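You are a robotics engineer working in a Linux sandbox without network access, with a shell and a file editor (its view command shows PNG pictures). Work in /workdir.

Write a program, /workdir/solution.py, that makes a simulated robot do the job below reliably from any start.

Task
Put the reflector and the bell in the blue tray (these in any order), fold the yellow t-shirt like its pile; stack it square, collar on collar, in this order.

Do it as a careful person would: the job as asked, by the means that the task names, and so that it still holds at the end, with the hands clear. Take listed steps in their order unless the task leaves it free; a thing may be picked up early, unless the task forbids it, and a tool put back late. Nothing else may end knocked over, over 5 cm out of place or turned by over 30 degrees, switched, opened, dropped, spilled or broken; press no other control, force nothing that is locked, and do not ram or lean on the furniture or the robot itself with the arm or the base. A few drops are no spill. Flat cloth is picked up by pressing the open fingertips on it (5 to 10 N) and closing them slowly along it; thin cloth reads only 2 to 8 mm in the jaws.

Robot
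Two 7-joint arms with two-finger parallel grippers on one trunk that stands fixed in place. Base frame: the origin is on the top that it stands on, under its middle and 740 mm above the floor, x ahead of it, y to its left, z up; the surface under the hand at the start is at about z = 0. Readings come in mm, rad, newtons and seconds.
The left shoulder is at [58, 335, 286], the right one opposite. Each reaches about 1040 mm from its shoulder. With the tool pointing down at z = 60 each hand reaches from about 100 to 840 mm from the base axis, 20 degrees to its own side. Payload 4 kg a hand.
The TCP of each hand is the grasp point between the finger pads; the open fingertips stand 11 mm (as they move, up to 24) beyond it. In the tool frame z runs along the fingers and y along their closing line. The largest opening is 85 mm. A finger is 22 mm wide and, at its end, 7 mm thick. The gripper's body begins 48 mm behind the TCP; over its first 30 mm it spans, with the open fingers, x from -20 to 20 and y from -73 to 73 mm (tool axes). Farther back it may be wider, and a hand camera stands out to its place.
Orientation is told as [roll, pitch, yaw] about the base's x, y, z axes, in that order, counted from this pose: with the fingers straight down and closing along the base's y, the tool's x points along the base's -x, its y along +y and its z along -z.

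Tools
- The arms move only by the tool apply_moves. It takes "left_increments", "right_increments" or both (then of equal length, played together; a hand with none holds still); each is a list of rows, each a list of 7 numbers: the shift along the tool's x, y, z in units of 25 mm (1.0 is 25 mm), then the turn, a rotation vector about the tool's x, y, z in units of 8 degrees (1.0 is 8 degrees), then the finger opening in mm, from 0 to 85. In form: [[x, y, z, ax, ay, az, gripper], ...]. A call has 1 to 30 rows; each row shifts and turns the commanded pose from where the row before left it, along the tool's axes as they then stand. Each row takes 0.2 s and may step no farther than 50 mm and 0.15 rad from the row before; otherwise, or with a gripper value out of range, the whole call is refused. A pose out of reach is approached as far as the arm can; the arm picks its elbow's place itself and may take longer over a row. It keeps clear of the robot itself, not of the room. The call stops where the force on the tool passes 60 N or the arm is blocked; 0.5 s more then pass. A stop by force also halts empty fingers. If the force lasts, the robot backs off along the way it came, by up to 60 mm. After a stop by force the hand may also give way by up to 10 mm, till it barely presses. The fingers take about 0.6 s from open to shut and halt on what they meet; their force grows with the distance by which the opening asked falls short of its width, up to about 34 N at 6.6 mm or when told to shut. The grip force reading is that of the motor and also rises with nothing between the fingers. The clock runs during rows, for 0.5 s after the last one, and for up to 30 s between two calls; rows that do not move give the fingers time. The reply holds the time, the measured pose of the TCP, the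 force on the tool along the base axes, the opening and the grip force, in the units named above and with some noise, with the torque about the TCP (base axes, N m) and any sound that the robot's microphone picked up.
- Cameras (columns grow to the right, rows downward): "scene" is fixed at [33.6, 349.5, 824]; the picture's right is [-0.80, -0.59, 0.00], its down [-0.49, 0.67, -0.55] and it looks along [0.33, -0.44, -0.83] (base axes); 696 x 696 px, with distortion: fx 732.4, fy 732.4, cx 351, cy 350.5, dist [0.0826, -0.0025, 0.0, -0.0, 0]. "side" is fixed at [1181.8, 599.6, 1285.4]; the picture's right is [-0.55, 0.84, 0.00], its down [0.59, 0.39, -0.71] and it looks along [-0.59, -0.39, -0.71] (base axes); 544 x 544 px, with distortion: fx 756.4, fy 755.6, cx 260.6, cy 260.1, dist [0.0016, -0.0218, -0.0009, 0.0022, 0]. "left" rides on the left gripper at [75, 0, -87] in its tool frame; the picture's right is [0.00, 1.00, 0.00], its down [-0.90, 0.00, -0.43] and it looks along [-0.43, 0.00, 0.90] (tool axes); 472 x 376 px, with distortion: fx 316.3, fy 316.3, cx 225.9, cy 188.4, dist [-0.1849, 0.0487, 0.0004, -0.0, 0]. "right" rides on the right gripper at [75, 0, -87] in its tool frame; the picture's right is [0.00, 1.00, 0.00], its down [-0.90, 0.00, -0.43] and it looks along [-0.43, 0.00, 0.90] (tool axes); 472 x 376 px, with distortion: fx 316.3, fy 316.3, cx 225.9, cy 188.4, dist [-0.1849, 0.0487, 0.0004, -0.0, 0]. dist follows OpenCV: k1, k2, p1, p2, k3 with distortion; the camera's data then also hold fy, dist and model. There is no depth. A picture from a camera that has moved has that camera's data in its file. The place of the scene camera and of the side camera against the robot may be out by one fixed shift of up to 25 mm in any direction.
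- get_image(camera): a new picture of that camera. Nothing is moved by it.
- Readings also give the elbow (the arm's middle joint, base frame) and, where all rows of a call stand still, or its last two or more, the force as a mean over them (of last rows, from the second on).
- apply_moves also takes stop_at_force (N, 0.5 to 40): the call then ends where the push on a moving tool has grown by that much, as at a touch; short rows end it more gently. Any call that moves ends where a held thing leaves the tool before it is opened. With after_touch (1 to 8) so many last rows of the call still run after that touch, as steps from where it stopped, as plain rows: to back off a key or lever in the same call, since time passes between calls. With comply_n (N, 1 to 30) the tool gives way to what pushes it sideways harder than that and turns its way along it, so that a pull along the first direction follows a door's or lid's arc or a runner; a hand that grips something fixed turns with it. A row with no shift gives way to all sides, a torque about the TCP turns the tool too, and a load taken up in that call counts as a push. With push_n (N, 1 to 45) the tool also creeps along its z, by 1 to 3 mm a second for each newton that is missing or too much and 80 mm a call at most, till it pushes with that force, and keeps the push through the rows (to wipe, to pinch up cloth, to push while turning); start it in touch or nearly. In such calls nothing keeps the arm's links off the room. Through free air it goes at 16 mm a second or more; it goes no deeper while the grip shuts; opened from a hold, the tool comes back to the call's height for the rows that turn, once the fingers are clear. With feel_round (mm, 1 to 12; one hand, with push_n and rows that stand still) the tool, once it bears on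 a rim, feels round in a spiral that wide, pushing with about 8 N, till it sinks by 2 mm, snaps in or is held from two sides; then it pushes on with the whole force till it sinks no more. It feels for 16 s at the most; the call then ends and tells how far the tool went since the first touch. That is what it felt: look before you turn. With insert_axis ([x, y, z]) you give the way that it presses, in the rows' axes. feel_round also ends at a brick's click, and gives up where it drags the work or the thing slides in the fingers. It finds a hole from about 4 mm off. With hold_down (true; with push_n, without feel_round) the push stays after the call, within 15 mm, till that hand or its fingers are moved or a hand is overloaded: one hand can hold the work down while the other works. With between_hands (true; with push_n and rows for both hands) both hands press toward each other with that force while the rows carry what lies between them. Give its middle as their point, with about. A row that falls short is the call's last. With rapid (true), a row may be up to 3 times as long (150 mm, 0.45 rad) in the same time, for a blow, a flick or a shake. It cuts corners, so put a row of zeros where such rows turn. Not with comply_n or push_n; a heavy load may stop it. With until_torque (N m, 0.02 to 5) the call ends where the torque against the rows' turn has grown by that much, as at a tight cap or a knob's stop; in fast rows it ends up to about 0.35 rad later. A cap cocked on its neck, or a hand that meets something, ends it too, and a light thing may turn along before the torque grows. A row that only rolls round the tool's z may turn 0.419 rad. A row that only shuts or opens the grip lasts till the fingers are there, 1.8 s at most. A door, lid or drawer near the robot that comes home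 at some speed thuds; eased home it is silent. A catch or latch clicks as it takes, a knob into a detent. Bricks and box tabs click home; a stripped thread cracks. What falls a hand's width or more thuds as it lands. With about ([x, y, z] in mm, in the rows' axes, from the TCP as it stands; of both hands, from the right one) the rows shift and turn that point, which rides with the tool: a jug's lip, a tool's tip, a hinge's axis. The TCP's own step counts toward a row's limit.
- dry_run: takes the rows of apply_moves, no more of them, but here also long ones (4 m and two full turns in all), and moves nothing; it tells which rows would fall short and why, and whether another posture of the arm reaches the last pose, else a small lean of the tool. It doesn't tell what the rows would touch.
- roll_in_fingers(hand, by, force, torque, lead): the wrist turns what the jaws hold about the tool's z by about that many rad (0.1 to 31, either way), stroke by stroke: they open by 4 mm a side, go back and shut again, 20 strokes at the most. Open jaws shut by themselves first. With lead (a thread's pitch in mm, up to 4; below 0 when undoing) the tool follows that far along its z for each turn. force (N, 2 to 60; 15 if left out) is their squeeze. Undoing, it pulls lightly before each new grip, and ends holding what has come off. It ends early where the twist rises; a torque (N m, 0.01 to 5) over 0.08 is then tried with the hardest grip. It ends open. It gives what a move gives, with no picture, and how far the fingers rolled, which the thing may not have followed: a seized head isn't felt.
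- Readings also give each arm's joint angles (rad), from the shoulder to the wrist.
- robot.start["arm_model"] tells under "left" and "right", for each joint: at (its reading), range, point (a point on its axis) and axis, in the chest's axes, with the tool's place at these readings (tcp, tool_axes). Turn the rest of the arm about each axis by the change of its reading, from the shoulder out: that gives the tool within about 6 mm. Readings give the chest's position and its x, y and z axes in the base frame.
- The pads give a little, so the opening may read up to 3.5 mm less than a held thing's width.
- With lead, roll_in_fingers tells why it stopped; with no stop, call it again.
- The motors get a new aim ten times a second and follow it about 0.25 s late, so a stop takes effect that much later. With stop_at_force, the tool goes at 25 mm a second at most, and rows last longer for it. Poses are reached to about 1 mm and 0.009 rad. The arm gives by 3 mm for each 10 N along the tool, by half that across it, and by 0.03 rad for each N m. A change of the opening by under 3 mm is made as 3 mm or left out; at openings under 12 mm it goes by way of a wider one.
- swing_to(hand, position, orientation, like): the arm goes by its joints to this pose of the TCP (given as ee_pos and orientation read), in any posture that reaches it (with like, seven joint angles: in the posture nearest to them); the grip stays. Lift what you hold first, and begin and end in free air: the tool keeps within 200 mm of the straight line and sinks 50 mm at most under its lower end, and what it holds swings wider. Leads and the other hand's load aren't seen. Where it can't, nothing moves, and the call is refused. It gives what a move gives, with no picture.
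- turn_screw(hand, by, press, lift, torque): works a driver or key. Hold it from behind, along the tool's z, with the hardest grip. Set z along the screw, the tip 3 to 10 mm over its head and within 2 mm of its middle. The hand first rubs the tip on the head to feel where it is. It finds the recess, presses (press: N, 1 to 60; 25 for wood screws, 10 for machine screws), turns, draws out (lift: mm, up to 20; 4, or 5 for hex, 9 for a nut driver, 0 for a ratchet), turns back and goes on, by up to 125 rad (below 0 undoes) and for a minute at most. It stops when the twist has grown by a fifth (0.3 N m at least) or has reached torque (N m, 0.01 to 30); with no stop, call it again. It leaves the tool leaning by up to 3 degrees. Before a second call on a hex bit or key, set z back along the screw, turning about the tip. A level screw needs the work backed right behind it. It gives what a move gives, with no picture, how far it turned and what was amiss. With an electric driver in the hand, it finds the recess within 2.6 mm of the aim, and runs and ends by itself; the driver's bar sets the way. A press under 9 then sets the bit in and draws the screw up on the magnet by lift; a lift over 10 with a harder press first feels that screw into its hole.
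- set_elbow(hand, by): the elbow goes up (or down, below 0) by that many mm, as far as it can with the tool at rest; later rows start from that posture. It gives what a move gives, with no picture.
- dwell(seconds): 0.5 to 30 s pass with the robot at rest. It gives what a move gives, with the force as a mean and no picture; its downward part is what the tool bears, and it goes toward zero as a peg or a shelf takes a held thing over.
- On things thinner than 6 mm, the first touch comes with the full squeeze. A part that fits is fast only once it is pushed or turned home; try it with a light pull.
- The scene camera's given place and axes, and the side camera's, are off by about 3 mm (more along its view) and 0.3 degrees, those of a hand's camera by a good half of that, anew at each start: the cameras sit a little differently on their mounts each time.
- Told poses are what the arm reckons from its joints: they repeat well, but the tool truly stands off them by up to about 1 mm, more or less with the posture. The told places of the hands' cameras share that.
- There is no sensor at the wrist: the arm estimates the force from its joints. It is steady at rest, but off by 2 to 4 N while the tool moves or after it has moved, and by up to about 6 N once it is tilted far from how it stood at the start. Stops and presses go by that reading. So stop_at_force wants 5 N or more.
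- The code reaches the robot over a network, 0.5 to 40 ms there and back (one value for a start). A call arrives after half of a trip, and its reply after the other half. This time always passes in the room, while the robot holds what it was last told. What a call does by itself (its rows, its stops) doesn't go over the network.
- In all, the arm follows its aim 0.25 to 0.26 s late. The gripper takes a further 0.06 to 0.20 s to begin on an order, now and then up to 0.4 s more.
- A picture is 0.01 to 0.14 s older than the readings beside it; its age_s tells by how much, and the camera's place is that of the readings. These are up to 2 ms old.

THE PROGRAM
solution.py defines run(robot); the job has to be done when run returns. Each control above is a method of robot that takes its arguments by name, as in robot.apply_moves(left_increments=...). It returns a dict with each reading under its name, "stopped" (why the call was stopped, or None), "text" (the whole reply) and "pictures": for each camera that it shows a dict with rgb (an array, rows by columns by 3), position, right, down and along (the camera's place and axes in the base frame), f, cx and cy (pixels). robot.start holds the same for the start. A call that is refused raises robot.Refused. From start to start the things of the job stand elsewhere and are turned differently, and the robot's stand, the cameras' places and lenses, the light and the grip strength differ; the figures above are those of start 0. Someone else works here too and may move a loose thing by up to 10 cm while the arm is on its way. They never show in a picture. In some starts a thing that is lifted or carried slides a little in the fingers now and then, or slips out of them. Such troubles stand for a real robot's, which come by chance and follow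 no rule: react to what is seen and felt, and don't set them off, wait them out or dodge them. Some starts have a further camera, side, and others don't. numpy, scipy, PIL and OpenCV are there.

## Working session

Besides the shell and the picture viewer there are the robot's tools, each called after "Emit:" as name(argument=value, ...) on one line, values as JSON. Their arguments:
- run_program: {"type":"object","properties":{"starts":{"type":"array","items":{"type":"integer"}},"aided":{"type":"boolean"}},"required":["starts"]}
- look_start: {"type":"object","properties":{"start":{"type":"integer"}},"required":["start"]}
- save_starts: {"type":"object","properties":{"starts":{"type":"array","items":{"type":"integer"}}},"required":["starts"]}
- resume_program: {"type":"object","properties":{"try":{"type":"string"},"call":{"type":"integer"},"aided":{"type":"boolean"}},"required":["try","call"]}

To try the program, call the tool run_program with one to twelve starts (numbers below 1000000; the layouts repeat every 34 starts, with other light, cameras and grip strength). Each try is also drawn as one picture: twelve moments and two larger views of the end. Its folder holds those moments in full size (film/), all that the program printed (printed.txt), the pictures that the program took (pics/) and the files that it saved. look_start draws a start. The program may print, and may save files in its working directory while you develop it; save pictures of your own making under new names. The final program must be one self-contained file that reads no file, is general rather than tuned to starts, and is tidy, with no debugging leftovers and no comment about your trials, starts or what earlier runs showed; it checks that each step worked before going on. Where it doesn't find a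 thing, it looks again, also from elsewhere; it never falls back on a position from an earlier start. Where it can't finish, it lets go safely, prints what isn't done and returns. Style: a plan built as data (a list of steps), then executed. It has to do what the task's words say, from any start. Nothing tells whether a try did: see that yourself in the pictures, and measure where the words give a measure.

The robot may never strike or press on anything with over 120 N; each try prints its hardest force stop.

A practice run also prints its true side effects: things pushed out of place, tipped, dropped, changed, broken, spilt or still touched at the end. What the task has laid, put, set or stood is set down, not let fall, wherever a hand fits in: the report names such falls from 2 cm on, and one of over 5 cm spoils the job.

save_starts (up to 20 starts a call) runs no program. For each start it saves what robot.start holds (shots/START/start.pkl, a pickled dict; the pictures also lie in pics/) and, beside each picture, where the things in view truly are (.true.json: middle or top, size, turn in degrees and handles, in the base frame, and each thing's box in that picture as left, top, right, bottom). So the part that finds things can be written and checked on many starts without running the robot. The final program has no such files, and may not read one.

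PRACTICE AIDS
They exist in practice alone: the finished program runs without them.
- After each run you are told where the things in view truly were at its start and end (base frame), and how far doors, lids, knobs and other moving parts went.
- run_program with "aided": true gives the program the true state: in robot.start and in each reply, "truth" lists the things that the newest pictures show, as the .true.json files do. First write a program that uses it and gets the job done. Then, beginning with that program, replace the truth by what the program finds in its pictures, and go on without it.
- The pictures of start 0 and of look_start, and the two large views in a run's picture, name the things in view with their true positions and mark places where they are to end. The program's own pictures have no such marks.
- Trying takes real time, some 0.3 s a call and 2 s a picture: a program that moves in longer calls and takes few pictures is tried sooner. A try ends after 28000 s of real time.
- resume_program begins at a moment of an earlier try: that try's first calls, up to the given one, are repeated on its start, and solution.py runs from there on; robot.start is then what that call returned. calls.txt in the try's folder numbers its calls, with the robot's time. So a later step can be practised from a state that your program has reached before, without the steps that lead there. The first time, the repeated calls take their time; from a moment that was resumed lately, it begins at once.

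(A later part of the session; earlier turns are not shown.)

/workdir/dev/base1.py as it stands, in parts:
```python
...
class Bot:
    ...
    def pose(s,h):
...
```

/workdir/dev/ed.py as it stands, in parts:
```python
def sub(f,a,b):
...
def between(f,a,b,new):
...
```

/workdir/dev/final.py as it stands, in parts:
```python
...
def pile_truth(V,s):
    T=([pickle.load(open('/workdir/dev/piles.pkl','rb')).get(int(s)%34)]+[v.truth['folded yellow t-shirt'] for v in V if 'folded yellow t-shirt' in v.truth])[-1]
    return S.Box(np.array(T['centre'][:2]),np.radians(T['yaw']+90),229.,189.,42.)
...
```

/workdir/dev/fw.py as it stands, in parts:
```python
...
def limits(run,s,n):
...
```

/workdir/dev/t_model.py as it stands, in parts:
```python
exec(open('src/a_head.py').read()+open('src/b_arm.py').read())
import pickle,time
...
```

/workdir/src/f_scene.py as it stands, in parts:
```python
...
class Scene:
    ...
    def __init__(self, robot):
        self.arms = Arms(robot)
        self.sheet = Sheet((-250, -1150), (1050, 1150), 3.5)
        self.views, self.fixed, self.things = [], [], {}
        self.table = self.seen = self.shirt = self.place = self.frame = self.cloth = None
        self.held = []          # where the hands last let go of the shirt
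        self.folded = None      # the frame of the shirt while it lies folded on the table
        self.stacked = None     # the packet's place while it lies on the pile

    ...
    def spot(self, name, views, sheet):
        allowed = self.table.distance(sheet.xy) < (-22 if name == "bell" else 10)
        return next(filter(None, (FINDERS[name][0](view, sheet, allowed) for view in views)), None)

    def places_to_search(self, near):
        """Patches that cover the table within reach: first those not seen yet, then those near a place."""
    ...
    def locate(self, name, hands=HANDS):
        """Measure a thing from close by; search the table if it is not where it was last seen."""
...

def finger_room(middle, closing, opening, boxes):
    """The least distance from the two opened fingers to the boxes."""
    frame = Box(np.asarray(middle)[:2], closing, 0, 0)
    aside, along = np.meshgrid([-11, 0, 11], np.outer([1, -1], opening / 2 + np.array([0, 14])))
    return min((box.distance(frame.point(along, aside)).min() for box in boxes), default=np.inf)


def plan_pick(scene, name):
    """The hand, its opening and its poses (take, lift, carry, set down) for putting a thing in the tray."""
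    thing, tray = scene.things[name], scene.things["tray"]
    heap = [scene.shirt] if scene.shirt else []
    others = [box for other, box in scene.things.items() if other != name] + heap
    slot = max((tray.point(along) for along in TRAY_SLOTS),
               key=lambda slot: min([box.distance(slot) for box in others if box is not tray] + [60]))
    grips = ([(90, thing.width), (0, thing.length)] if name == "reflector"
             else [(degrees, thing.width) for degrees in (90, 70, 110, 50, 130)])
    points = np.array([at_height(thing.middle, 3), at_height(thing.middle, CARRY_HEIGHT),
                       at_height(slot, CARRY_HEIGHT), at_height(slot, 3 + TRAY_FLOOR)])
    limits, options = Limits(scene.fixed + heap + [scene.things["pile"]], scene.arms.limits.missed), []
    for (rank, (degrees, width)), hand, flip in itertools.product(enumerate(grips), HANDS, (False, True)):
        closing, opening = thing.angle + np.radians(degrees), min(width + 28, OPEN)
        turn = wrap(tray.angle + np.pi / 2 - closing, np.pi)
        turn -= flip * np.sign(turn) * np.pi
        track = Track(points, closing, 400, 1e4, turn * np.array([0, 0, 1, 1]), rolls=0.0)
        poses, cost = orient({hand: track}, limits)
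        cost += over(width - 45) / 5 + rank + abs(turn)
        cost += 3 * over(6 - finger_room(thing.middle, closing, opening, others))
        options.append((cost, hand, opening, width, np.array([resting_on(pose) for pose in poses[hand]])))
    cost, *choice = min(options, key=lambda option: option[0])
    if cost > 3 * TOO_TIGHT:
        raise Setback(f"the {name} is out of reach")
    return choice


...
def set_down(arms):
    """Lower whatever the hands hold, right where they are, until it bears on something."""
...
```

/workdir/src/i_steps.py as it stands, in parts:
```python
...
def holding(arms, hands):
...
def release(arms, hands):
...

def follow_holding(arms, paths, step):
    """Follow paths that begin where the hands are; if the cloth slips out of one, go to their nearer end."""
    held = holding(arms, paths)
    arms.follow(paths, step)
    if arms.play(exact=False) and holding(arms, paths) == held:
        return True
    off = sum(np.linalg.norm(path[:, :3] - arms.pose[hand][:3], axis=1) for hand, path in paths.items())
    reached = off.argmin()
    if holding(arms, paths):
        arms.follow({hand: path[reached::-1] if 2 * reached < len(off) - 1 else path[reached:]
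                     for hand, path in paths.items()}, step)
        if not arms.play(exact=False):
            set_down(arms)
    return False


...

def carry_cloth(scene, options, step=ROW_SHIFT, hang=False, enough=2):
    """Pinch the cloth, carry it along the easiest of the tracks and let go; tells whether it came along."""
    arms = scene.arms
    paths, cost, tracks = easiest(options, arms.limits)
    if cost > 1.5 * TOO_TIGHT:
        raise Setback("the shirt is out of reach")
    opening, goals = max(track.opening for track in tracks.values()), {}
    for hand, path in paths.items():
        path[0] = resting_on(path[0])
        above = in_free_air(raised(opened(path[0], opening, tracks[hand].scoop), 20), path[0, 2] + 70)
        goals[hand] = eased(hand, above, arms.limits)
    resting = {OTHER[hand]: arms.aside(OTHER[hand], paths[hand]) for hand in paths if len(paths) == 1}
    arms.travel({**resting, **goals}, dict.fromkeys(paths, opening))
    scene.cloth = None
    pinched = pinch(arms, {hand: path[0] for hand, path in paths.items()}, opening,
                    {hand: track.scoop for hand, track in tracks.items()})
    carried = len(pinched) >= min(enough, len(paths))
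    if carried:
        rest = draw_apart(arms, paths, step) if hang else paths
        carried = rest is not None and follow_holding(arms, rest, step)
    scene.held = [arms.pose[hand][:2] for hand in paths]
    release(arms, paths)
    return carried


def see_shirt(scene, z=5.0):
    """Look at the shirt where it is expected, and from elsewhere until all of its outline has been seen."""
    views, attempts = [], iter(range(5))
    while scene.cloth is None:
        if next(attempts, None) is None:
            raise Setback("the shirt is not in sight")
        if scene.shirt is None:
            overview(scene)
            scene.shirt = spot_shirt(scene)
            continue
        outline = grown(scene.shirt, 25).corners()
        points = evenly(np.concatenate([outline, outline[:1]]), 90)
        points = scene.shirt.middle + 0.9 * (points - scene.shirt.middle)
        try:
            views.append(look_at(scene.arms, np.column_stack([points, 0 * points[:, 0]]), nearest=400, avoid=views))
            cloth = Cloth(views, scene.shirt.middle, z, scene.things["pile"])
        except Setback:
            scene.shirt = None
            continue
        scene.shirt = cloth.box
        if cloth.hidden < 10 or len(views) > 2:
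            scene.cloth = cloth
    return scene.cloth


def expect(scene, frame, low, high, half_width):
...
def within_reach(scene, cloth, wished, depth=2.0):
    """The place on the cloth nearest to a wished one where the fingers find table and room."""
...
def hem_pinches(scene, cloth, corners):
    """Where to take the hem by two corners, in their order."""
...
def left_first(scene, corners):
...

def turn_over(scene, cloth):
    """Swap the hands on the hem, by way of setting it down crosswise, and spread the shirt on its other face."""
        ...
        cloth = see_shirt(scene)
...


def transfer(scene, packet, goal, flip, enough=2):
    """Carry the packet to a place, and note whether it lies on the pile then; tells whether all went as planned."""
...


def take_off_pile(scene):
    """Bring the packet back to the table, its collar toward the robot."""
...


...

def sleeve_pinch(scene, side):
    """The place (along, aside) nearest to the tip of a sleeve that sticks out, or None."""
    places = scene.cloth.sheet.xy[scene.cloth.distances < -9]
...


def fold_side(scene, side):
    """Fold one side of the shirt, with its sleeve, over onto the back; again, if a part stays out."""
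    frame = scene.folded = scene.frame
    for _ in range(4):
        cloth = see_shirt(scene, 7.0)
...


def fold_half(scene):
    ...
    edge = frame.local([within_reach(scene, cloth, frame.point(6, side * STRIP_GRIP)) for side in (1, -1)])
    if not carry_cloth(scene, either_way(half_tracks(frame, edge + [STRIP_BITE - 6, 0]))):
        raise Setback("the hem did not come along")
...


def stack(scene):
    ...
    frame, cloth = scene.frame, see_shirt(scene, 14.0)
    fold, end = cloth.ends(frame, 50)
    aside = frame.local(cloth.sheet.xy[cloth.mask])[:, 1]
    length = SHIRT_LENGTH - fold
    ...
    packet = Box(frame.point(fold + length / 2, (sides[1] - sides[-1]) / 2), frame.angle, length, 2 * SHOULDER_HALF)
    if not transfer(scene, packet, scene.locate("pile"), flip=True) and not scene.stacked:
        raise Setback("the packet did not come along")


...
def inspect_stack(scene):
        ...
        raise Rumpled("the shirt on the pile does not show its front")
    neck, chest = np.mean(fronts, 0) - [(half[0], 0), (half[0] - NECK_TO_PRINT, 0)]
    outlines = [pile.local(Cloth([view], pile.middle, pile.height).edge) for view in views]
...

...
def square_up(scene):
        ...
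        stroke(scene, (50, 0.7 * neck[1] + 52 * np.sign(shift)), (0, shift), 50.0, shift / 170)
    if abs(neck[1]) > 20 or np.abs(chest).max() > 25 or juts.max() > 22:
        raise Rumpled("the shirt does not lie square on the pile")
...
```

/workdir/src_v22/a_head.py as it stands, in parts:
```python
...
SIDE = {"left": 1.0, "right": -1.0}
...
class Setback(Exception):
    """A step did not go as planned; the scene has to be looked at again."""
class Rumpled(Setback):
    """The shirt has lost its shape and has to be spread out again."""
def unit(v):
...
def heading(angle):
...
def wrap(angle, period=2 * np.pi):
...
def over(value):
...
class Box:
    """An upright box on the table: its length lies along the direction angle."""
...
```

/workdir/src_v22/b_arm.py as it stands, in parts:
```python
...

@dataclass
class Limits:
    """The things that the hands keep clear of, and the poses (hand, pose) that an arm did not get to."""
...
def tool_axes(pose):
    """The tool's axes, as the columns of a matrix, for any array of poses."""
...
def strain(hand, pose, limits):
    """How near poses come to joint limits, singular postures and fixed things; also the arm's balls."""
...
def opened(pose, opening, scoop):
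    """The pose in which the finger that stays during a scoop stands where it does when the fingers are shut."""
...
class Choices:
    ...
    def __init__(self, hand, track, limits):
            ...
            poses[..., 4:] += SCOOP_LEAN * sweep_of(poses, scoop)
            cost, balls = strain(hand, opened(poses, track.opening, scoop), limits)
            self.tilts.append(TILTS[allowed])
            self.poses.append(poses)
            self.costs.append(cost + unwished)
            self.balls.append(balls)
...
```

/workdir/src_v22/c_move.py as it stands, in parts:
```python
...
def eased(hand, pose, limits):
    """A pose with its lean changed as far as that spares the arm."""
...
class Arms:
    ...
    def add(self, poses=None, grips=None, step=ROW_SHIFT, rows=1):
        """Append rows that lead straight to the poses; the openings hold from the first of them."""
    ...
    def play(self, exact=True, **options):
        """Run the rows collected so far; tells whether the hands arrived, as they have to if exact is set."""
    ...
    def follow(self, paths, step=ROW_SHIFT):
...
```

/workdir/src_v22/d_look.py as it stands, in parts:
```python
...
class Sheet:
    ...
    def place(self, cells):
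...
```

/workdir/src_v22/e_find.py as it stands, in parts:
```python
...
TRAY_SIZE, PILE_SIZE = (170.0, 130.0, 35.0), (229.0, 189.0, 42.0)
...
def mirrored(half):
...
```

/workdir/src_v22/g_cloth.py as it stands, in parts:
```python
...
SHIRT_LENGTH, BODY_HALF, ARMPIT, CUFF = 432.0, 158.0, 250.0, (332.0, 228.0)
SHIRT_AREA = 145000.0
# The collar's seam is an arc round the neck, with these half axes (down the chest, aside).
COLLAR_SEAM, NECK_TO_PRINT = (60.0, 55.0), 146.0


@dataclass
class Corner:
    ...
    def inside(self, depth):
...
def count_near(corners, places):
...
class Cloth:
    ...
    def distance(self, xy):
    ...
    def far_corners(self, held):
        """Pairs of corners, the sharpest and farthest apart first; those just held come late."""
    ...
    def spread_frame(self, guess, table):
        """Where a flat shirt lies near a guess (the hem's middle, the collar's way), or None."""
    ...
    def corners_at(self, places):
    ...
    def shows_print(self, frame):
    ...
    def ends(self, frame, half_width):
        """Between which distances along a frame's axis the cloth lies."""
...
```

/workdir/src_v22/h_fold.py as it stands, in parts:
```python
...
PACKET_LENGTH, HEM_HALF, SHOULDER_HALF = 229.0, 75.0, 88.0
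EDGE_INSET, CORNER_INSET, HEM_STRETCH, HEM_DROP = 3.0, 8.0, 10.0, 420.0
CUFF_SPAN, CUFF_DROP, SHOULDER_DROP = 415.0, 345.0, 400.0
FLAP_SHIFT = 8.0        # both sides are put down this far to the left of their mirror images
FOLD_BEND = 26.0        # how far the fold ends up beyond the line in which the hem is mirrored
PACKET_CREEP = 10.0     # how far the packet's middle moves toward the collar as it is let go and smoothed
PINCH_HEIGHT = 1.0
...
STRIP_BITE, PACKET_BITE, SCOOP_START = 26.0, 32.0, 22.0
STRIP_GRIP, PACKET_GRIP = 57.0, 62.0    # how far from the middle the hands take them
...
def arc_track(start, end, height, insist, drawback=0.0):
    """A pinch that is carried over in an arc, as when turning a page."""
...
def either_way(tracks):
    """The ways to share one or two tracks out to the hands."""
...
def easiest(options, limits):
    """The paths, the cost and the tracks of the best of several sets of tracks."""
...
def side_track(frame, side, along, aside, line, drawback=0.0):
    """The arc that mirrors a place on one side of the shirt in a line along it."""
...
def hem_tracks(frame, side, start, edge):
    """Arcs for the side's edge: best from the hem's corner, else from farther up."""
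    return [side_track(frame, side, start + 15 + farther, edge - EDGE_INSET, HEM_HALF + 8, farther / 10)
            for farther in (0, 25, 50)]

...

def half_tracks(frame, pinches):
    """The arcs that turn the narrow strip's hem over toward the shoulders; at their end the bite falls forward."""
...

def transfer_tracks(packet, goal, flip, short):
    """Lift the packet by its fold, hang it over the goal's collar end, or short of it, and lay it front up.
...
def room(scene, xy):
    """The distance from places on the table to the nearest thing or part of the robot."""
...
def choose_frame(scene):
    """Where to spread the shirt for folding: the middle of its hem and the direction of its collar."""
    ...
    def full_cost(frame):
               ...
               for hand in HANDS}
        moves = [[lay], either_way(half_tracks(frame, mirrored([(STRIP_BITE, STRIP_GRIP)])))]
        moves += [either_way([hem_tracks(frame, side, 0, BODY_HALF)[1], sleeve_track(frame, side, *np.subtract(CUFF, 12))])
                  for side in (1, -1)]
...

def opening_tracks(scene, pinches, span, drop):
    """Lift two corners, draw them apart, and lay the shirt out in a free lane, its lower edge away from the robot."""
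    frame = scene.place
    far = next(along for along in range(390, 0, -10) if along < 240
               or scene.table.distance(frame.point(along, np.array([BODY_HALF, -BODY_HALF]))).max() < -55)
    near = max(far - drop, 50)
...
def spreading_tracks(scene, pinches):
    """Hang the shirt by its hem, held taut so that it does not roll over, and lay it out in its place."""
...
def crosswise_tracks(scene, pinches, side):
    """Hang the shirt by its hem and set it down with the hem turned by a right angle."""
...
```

View /workdir/view/m.jpg

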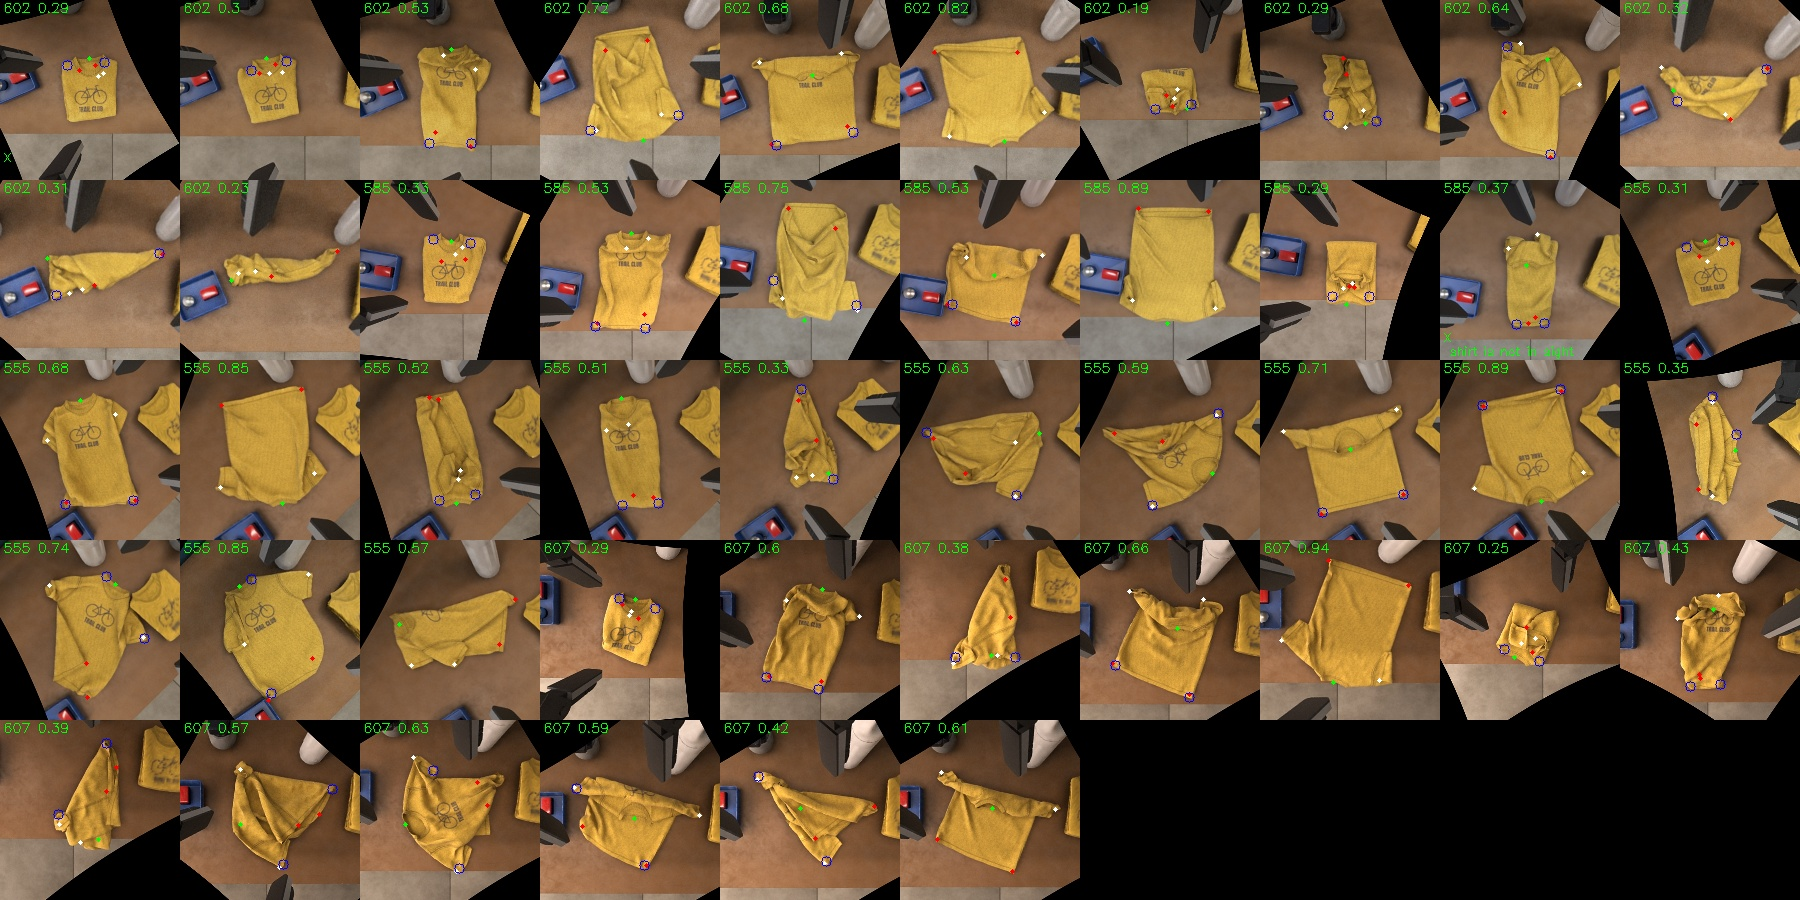

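```bash
cd /workdir/dev; export OMP_NUM_THREADS=1; cp -r ../src ../src_v23; cat > /tmp/e2.py <<'P'
import sys; sys.path.insert(0,'/workdir/dev')
from ed import *
# finger clearance
sub('b_arm.py','''@dataclass
class Track:''','''def finger_squeeze(pose, opening, boxes):
    """By how much the opened fingers come too near to the boxes that stand higher than their tips."""
    sides = np.outer([1, -1], opening / 2 + np.array([0, 14])).ravel()
    outline = np.array(list(itertools.product((-11, 0, 11), sides, (0, -30))))
    points = pose[..., None, :3] + np.swapaxes(tool_axes(pose) @ outline.T, -1, -2)
    return sum(over(6 - box.distance(points).min(-1)) * (box.height > pose[..., 2] + 10) for box in boxes)


@dataclass
class Track:''')
sub('b_arm.py','''            cost, balls = strain(hand, opened(poses, track.opening, scoop), limits)
''','''            cost, balls = strain(hand, opened(poses, track.opening, scoop), limits)
            if not self.poses:
                cost += 4 * len(track.points) * finger_squeeze(opened(poses, track.opening, scoop), track.opening, limits.boxes)
''')
between('f_scene.py','def finger_room','def plan_pick','')
sub('f_scene.py','''        cost += 3 * over(6 - finger_room(thing.middle, closing, opening, others))
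''','''        cost += 3 * finger_squeeze(poses[hand][0], opening, others)
''')
# half fold
sub('h_fold.py','''FOLD_BEND = 26.0        # how far the fold ends up beyond the line in which the hem is mirrored
''','''# A pinch on the strip's corner gathers the least cloth at this slant of its closing line, and more at any other.
BEST_SLANT, MOST_GATHERED = 0.3, 45.0
''')
between('h_fold.py','def half_tracks','def transfer_tracks','''def half_track(frame, along, aside, slant=BEST_SLANT, insist=30):
    """The arc that turns a corner of the narrow strip over toward the shoulders; at its end the bite falls forward."""
    line = SHIRT_LENGTH - PACKET_LENGTH + 4 - MOST_GATHERED * np.sin(slant - BEST_SLANT) ** 2
    return replace(arc_track(frame.point(along, aside), frame.point(2 * line - along, aside), 28, insist),
                   leans=np.outer([0, 0, 0, 0.5, 1], -0.5 * heading(frame.angle)),
                   closing=frame.angle - slant * np.sign(aside), opening=STRIP_BITE + SCOOP_START + 3,
                   scoop=heading(frame.angle - 0.8 * np.sign(aside)))


def half_tracks(frame, pinches, limits):
    """The arcs for both corners, each as long as suits the slant that its hand can pinch with."""
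    paths, tracks = easiest(either_way([half_track(frame, *pinch) for pinch in pinches]), limits)[::2]
    for hand, path in paths.items():
        along, aside = frame.local(path[0])
        slant = wrap(frame.angle - path[0, 3] - np.pi / 2, np.pi) * np.sign(aside)
        tracks[hand] = half_track(frame, along, aside, slant, insist=1000)
    return tracks


''')
sub('h_fold.py','''either_way(half_tracks(frame, mirrored([(STRIP_BITE, STRIP_GRIP)])))]''','''either_way([half_track(frame, STRIP_BITE, side * STRIP_GRIP) for side in (1, -1)])]''')
sub('i_steps.py','''either_way(half_tracks(frame, edge + [STRIP_BITE - 6, 0]))):''','''[half_tracks(frame, edge + [STRIP_BITE - 6, 0], scene.arms.limits)]):''')
sub('h_fold.py','''    """Arcs for the side's edge: best from the hem's corner, else from farther up."""
    return [side_track(frame, side, start + 15 + farther, edge - EDGE_INSET, HEM_HALF + 8, farther / 10)
            for farther in (0, 25, 50)]''','''    """Arcs for the side's edge: best from the hem's corner, else from farther up or farther in."""
    return [side_track(frame, side, start + 15 + up, edge - EDGE_INSET - inward, HEM_HALF + 8, up / 10 + inward / 4)
            for up, inward in ((0, 0), (25, 0), (50, 0), (0, 14), (25, 14))]''')
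sub('h_fold.py','hem_tracks(frame, side, 0, BODY_HALF)[1]','hem_tracks(frame, side, 0, BODY_HALF)[1]')
sub('h_fold.py','''    far = next(along for along in range(390, 0, -10) if along < 240
               or scene.table.distance(frame.point(along, np.array([BODY_HALF, -BODY_HALF]))).max() < -55)''','''    far = next(along for along in range(390, 0, -10) if along < 220
               or scene.table.distance(frame.point(along, np.array([BODY_HALF, -BODY_HALF]))).max() < -margin)''')
sub('h_fold.py','def opening_tracks(scene, pinches, span, drop):','def opening_tracks(scene, pinches, span=CUFF_SPAN, drop=CUFF_DROP, margin=55):')
# carrying
between('i_steps.py','def follow_holding','def carry_cloth','''def follow_holding(arms, paths, step, turn_back, until=None):
    """Follow paths from where the hands are; tells whether the cloth came along.

    If it did not, what is still held is put down at the paths' start or, from the point turn_back on, at their end.
    """
    held = holding(arms, paths)
    arms.follow({hand: path[:until] for hand, path in paths.items()}, step)
    if arms.play(exact=False) and holding(arms, paths) == held:
        return True
    off = sum(np.linalg.norm(path[:, :3] - arms.pose[hand][:3], axis=1) for hand, path in paths.items())
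    reached = off.argmin()
    for point in range(reached, -1, -1) if reached < turn_back else range(reached, len(off)):
        if holding(arms, paths):
            arms.add({hand: path[point] for hand, path in paths.items()}, step=step)
            arms.play(exact=False)
    set_down(arms)
    return False


def hang_and_lay(arms, paths, step):
    """Lift the cloth, widen the hands' distance until it is taut, and go on no wider; tells whether it came along."""
    line = paths["left"][:, :2] - paths["right"][:, :2]
    spans = np.linalg.norm(line, axis=1)
    if spans[3] - spans[2] < 15:
        return follow_holding(arms, paths, step, turn_back=2)
    if not follow_holding(arms, paths, step, turn_back=2, until=3):
        return False
    arms.add({hand: path[3] for hand, path in paths.items()})
    if not arms.play(exact=False, stop_at_force=7):
        span = np.linalg.norm(arms.pose["left"][:2] - arms.pose["right"][:2]) - 12
        inward = np.pad(over(spans - span)[:, None] / 2 * unit(line), ((0, 0), (0, 4)))
        paths = {hand: np.array([eased(hand, pose, arms.limits) for pose in path - SIDE[hand] * inward])
                 for hand, path in paths.items()}
    return follow_holding(arms, {hand: path[3:] for hand, path in paths.items()}, step, turn_back=0)


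''')
between('i_steps.py','    carried = len(pinched) >=','def see_shirt','''    carried = len(pinched) >= min(enough, len(paths))
    if carried and hang:
        carried = hang_and_lay(arms, paths, step)
    elif carried:
        carried = follow_holding(arms, paths, step, turn_back=len(paths[pinched[0]]) // 2)
    scene.held = [arms.pose[hand][:2] for hand in paths]
    release(arms, paths)
    if not carried and any(scene.things["tray"].distance(path[0]) < 70 for path in paths.values()):
        scene.locate("tray")
    return carried


''')
between('i_steps.py','def take_off_pile','def fold_side','''def packet_on_table(frame, cloth):
    """The box of the folded shirt, from its near edge to the collar."""
    fold = cloth.ends(frame, 50)[0]
    sides, length = cloth.sides(frame, fold + 25, fold + 65), SHIRT_LENGTH - fold
    middle = np.clip(0, 70 - sides[-1], sides[1] - 70) if sides[1] + sides[-1] > 210 else (sides[1] - sides[-1]) / 2
    return Box(frame.point(fold + length / 2, middle), frame.angle, length, 2 * SHOULDER_HALF)


def sleeve_pinch(scene, frame, side):
    """The place (along, aside) nearest to the tip of a sleeve that sticks out, or None."""
    places = scene.cloth.sheet.xy[scene.cloth.distances < -9]
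    local = frame.local(places) * [1, side]
    free = ((scene.table.distance(places) < -16) & (room(scene, places) > 38)
            & (local[:, 0] > 250) & (local[:, 1] > SHOULDER_HALF + 22))
    return local[free][(local[free] @ [0.7, 1.0]).argmax()] if free.any() else None


def hang_and_see(scene, tracks):
    """Hang the shirt along the tracks, and look at how it has come to lie."""
    carried = carry_cloth(scene, [tracks], hang=True)
    expect(scene, scene.place, 0, SHIRT_LENGTH, CUFF[1])
    see_shirt(scene)
    return carried


def spread_by_hem(scene, corners):
    return hang_and_see(scene, spreading_tracks(scene, hem_pinches(scene, scene.cloth, corners)))


def spread_by_far_end(scene):
    far_end = scene.place.local(scene.cloth.edge)[:, 0].max() + 40
    return spread_by_hem(scene, scene.cloth.corners_at(scene.place.point(far_end, np.array([190, -190]))))


def shake_out(scene):
    """Free the hem of a roughly spread shirt by lifting its sleeves, and spread it again."""
    sleeves = {side: sleeve_pinch(scene, scene.place, side) for side in (1, -1)}
    if all(sleeve is not None for sleeve in sleeves.values()):
        pinches = [scene.place.point(along, side * aside) for side, (along, aside) in sleeves.items()]
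        if hang_and_see(scene, opening_tracks(scene, pinches)):
            spread_by_far_end(scene)


def unfold(scene):
    """Lay the folded shirt front up on the table, and let it fall open by lifting its shoulders."""
    place, scene.folded = scene.place, False
    packet = scene.stacked or packet_on_table(scene.frame, see_shirt(scene, 14.0))
    goal = Box(place.point(max(220, packet.length / 2 + 35)), place.angle + np.pi, 0, 0)
    transfer(scene, packet, goal, flip=not scene.stacked, enough=1)
    if scene.stacked:
        raise Setback("the shirt did not come off the pile")
    scene.shirt = replace(goal, length=packet.length + 30, width=220)
    for _ in range(3):
        cloth = see_shirt(scene, 14.0)
        collar = place.local(cloth.edge)[:, 0].min()
        sides = cloth.sides(place, collar + 70, collar + 110)
        middle = np.clip(0, SHOULDER_HALF - sides[-1], sides[1] - SHOULDER_HALF)
        pinches = [within_reach(scene, cloth, place.point(collar + 28, middle + 68 * side), 10) for side in (1, -1)]
        span = np.linalg.norm(pinches[0] - pinches[1]) + 8
        carried = hang_and_see(scene, opening_tracks(scene, pinches, span, SHOULDER_DROP, margin=85))
        if carried and scene.cloth.area > 0.4 * SHIRT_AREA:
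            if spread_by_far_end(scene):
                shake_out(scene)
            return


def spread_shirt(scene):
    """Lay the shirt out flat, front down: first by two far corners, to free the hem, then by the hem."""
    scene.place = scene.place or choose_frame(scene)
    if scene.stacked or scene.folded:
        unfold(scene)
    roughly_spread = False
    for _ in range(9):
        cloth = see_shirt(scene)
        scene.frame = cloth.spread_frame(scene.place, scene.table)
        if scene.frame and not cloth.shows_print(scene.frame):
            return
        hem = cloth.hem(scene.held)
        if scene.frame:
            roughly_spread = turn_over(scene)
        elif roughly_spread and cloth.area > 0.55 * SHIRT_AREA:
            shake_out(scene)
            roughly_spread = False
        elif hem:
            roughly_spread = spread_by_hem(scene, left_first(scene, hem))
        else:
            corners = sorted(cloth.far_corners(scene.held)[0], key=lambda corner: -corner.place[1])
            hang_and_see(scene, opening_tracks(scene, [within_reach(scene, cloth, c.inside(14)) for c in corners]))
            roughly_spread = False
    raise Setback("the shirt does not lie flat")


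''')
between('i_steps.py','def turn_over','def transfer(','''def turn_over(scene):
    """Swap the hands on the hem, by way of setting it down crosswise, and spread the shirt on its other face."""
    cloth = scene.cloth
    pinches = hem_pinches(scene, cloth, cloth.corners_at(scene.frame.point(0, np.array([BODY_HALF, -BODY_HALF]))))
    if not carry_cloth(scene, [crosswise_tracks(scene, pinches, side) for side in (1, -1)], hang=True):
        return False
    expect(scene, scene.place, 20, 350, 170)
    swapped = see_shirt(scene).corners_at(scene.held[::-1])
    return count_near(swapped, scene.held) == 2 and spread_by_hem(scene, swapped)


''')
sub('i_steps.py','''    frame = scene.folded = scene.frame
''','''    frame, scene.folded = scene.frame, True
''')
sub('i_steps.py','sleeve_pinch(scene, side)\n','sleeve_pinch(scene, frame, side)\n')
between('i_steps.py','''    fold, end = cloth.ends(frame, 50)
    aside =''','    if not transfer(scene, packet, scene.locate','''    packet, (along, aside) = packet_on_table(frame, cloth), frame.local(cloth.edge).T
    if abs(packet.length - PACKET_LENGTH) > 32 or along.max() > SHIRT_LENGTH + 30 or np.ptp(aside) > PILE_SIZE[1] + 35:
        raise Rumpled("the packet does not have the size of the pile")
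''')
sub('f_scene.py','''        self.folded = None      # the frame of the shirt while it lies folded on the table
''','''        self.folded = False     # whether folding has begun since the shirt was spread
''')
# bell
sub('f_scene.py','''        allowed = self.table.distance(sheet.xy) < (-22 if name == "bell" else 10)
''','''        allowed = self.table.distance(sheet.xy) < (-22 if name == "bell" else 10)
        if name == "bell":
            allowed &= (sheet.xy[..., 0] > 30) & np.all([box.distance(sheet.xy) > 25 for box in self.fixed], 0)
''')
sub('i_steps.py','''    if abs(neck[1]) > 20 or np.abs(chest).max() > 25 or juts.max() > 22:''','''    too_large = juts.max() > 25 or juts.reshape(2, 2).sum(1).max() > 36
    if too_large or abs(neck[0]) > 23 or abs(neck[1]) > 20 or abs(chest[1]) > 20:''')
sub('i_steps.py','''np.mean(fronts, 0) - [(half[0], 0), (half[0] - NECK_TO_PRINT, 0)]''','''np.mean(fronts, 0) - [(PILE_NECK, 0), (PILE_NECK - NECK_TO_PRINT, 0)]''')
sub('g_cloth.py','''COLLAR_SEAM, NECK_TO_PRINT = (60.0, 55.0), 146.0
''','''COLLAR_SEAM, NECK_TO_PRINT = (60.0, 55.0), 146.0
PILE_NECK = 104.0       # how far the neck of a folded shirt lies from its middle
''')
P
python3 /tmp/e2.py; grep -n "def set_down" -A 12 ../src/f_scene.py; cat t_find.py | head -40
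```

```text
191:def set_down(arms):
192-    """Lower whatever the hands hold, right where they are, until it bears on something."""
193-    arms.pose = arms.measured()
194-    hands = [hand for hand in HANDS if arms.grip[hand] < 1 and arms.width(hand) > 1]
195-    if hands:
196-        arms.add({hand: raised(arms.pose[hand], min(60 - arms.pose[hand][2], 0)) for hand in hands}, step=25)
197-        arms.play(exact=False, stop_at_force=8)
198-    for hand in hands:
199-        lower(arms, hand, resting_on(raised(arms.pose[hand], 4 - arms.pose[hand][2])), 7)
200-
201-
202-def let_go(arms):
203-    """Set down whatever the hands hold, open them and lift them clear."""
from lib import *
import time
sh=S.Sheet((-200,-1100),(1000,1000),3.5); ims=[]
F={'blue tray':(S.find_tray,8),'reflector':(S.find_reflector,6),'bell':(S.find_bell,7),'folded yellow t-shirt':(S.find_pile,9)}
for s in [0, 2, 3, 4, 6, 7, 11, 12, 17, 18, 20, 25]:
    V=views('009',s); T=V[-1].truth; t0=time.time()
    table,things,seen=S.table_map(V[:6],sh); ok=table.distance(sh.xy)<0
    print(s,'table',np.round(table.corners()).astype(int).tolist(),[(np.round(b.middle),round(b.length),round(b.width)) for b in things])
    o=''
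    for n,(f,k) in F.items():
        if n not in T: continue
        c=np.array(T[n]['centre'][:2]); r=[f(v,sh,ok) for v in [S.Mosaic(V[:6])]]
        b=f(V[k],S.Sheet.around(c,200 if k>7 else 90,1.5 if k>7 else 1.0))
        o+=' %s %s'%(n[:4],[int(np.linalg.norm(x.middle-c)) for x in r if x])+(' NONE' if b is None else ' (%d,%d;%d)'%(*(b.middle-c),(np.degrees(b.angle)-T[n]['yaw']+180)%360-180))
    print('   ',o,'%.1fs'%(time.time()-t0))
```

```bash
cd /workdir; wc -l src/*.py; cat dev/build.sh; cat dev/replay.py; cat dev/x9.py; cat dev/x9f.py
```

```text
   90 src/a_head.py
  242 src/b_arm.py
  196 src/c_move.py
  137 src/d_look.py
  158 src/e_find.py
  206 src/f_scene.py
  139 src/g_cloth.py
  205 src/h_fold.py
  380 src/i_steps.py
   57 src/j_plan.py
 1810 total
#!/bin/bash
# usage: build.sh extra.py [src files glob]
cd /workdir; out=solution.py; : > $out
for f in ${SRC:-src/*.py} "$@"; do cat $f >> $out; printf '\n\n' >> $out; done
python3 - <<'P'
s=open('/workdir/solution.py').read().rstrip()+'\n'; open('/workdir/solution.py','w').write(s); compile(s,'solution.py','exec'); print(len(s.splitlines()),'lines')
P
# flow test: recorded cloth views, kinematic mock arms
from lib import *
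import mock, os, time
run,s=sys.argv[1:3]; os.makedirs('/tmp/m_start'+s,exist_ok=True); os.chdir('/tmp/m_start'+s)
V=views(run,s); idx=[int(l.split()[1])-1 for l in open(f'/workdir/runs/{run}_start{s}/log.txt') if l.startswith('SEE')]
M=mock.load_solution(); rob=M.Rob(mock.Mock(int(s),M)); sc=M.Scene(rob); g=geo(int(s)%34)
sc.table=M.Box(**g.table.__dict__); sc.fixed=[M.Box(**b.__dict__) for b in g.fixed]
for k,b in g.things.items(): sc.note(k,M.Box(**b.__dict__))
it=iter(idx+idx[-1:])
def see(scene,z=4.):
    if scene.cloth: return scene.cloth
    v=V[next(it)]; c=M.Cloth([v],np.array(v.truth['yellow t-shirt']['centre'][:2]),z,scene.things['pile']); scene.cloth=c; scene.shirt=c.box
    M.look_at(scene.arms,M.disc(c.box.middle,250),nearest=400); print('\nsee',c.area,round(time.process_time())); return c
M.see_shirt=see; M.Scene.locate=lambda self,n: self.things[n]
sc.arms.go_home()
M.spread_shirt(sc); M.fold_side(sc,1); M.fold_side(sc,-1); M.fold_half(sc); M.stack(sc)
import itertools; last=itertools.cycle(V[-2:]); sn=M.snap; M.snap=lambda *a: next(last)
try: M.smooth(sc); M.square_up(sc)
except M.Setback as e: print(e)
print('time',sc.arms.reading['time'],time.process_time())
os.system('grep CARRY log.txt | cut -c1-220')
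if os.environ.get('REC'):
    it=iter([idx[-1],idx[-3],idx[-4],idx[-4]]*3); M.snap=sn
    M.take_off_pile(sc); sc.folded=sc.frame; M.unfold(sc); os.system('grep CARRY log.txt | tail -3 | cut -c1-220')
def shirt(): T=TRUTH.get('yellow t-shirt',{}); return {k:T.get(k) for k in ('neck','own_corners','top_z')}
_inspect=inspect_stack
def inspect_stack(scene):
    r=_inspect(scene)
    log('INSPECT',len(VIEWS),*[np.round(x).tolist() for x in r],shirt(),TRUTH.get('folded yellow t-shirt')); print('| neck,chest,juts',*[np.round(x).tolist() for x in r],'top',shirt()['top_z'],end=' ')
    return r
_stroke=stroke
def stroke(scene,*a,**k):
    log('STROKE',scene.arms.robot.n,a); _stroke(scene,*a,**k)
PASS=[0]; FORCE=False
class End(Exception): pass
_co=carry_out
def carry_out(scene,step):
    f=step.action; n=f.__name__
    if step is SPREAD: PASS[0]+=1; print('\nPASS',PASS[0],end=' ')
    def g(*a):
        try:
            if FORCE and PASS[0]==2 and n==('stack' if VAR%2 else 'fold_half'): raise Rumpled('forced')
            r=f(*a)
            if FORCE and n=='square_up': raise Rumpled('forced')
            if FORCE and PASS[0]>=3 and step is SPREAD: raise End
            return r
        except Setback as e: print('SETBACK',n,e); log('SETBACK',type(e).__name__,e); raise
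    log('STEP',step.aim); return _co(scene,Step(step.aim,g,step.arguments,step.needs_shape))
_run=run
def run(robot):
    try: _run(Rob(robot))
    except End: pass
    log('END',len(VIEWS),TRUTH)
TRIES_PER_STEP=3
NC=[0]; _cc=carry_cloth
def carry_cloth(*a,**k):
    NC[0]+=1
    if NC[0]>21: print('TOO MANY'); raise End
    return _cc(*a,**k)
FORCE=True; FRESH_STARTS=2
```

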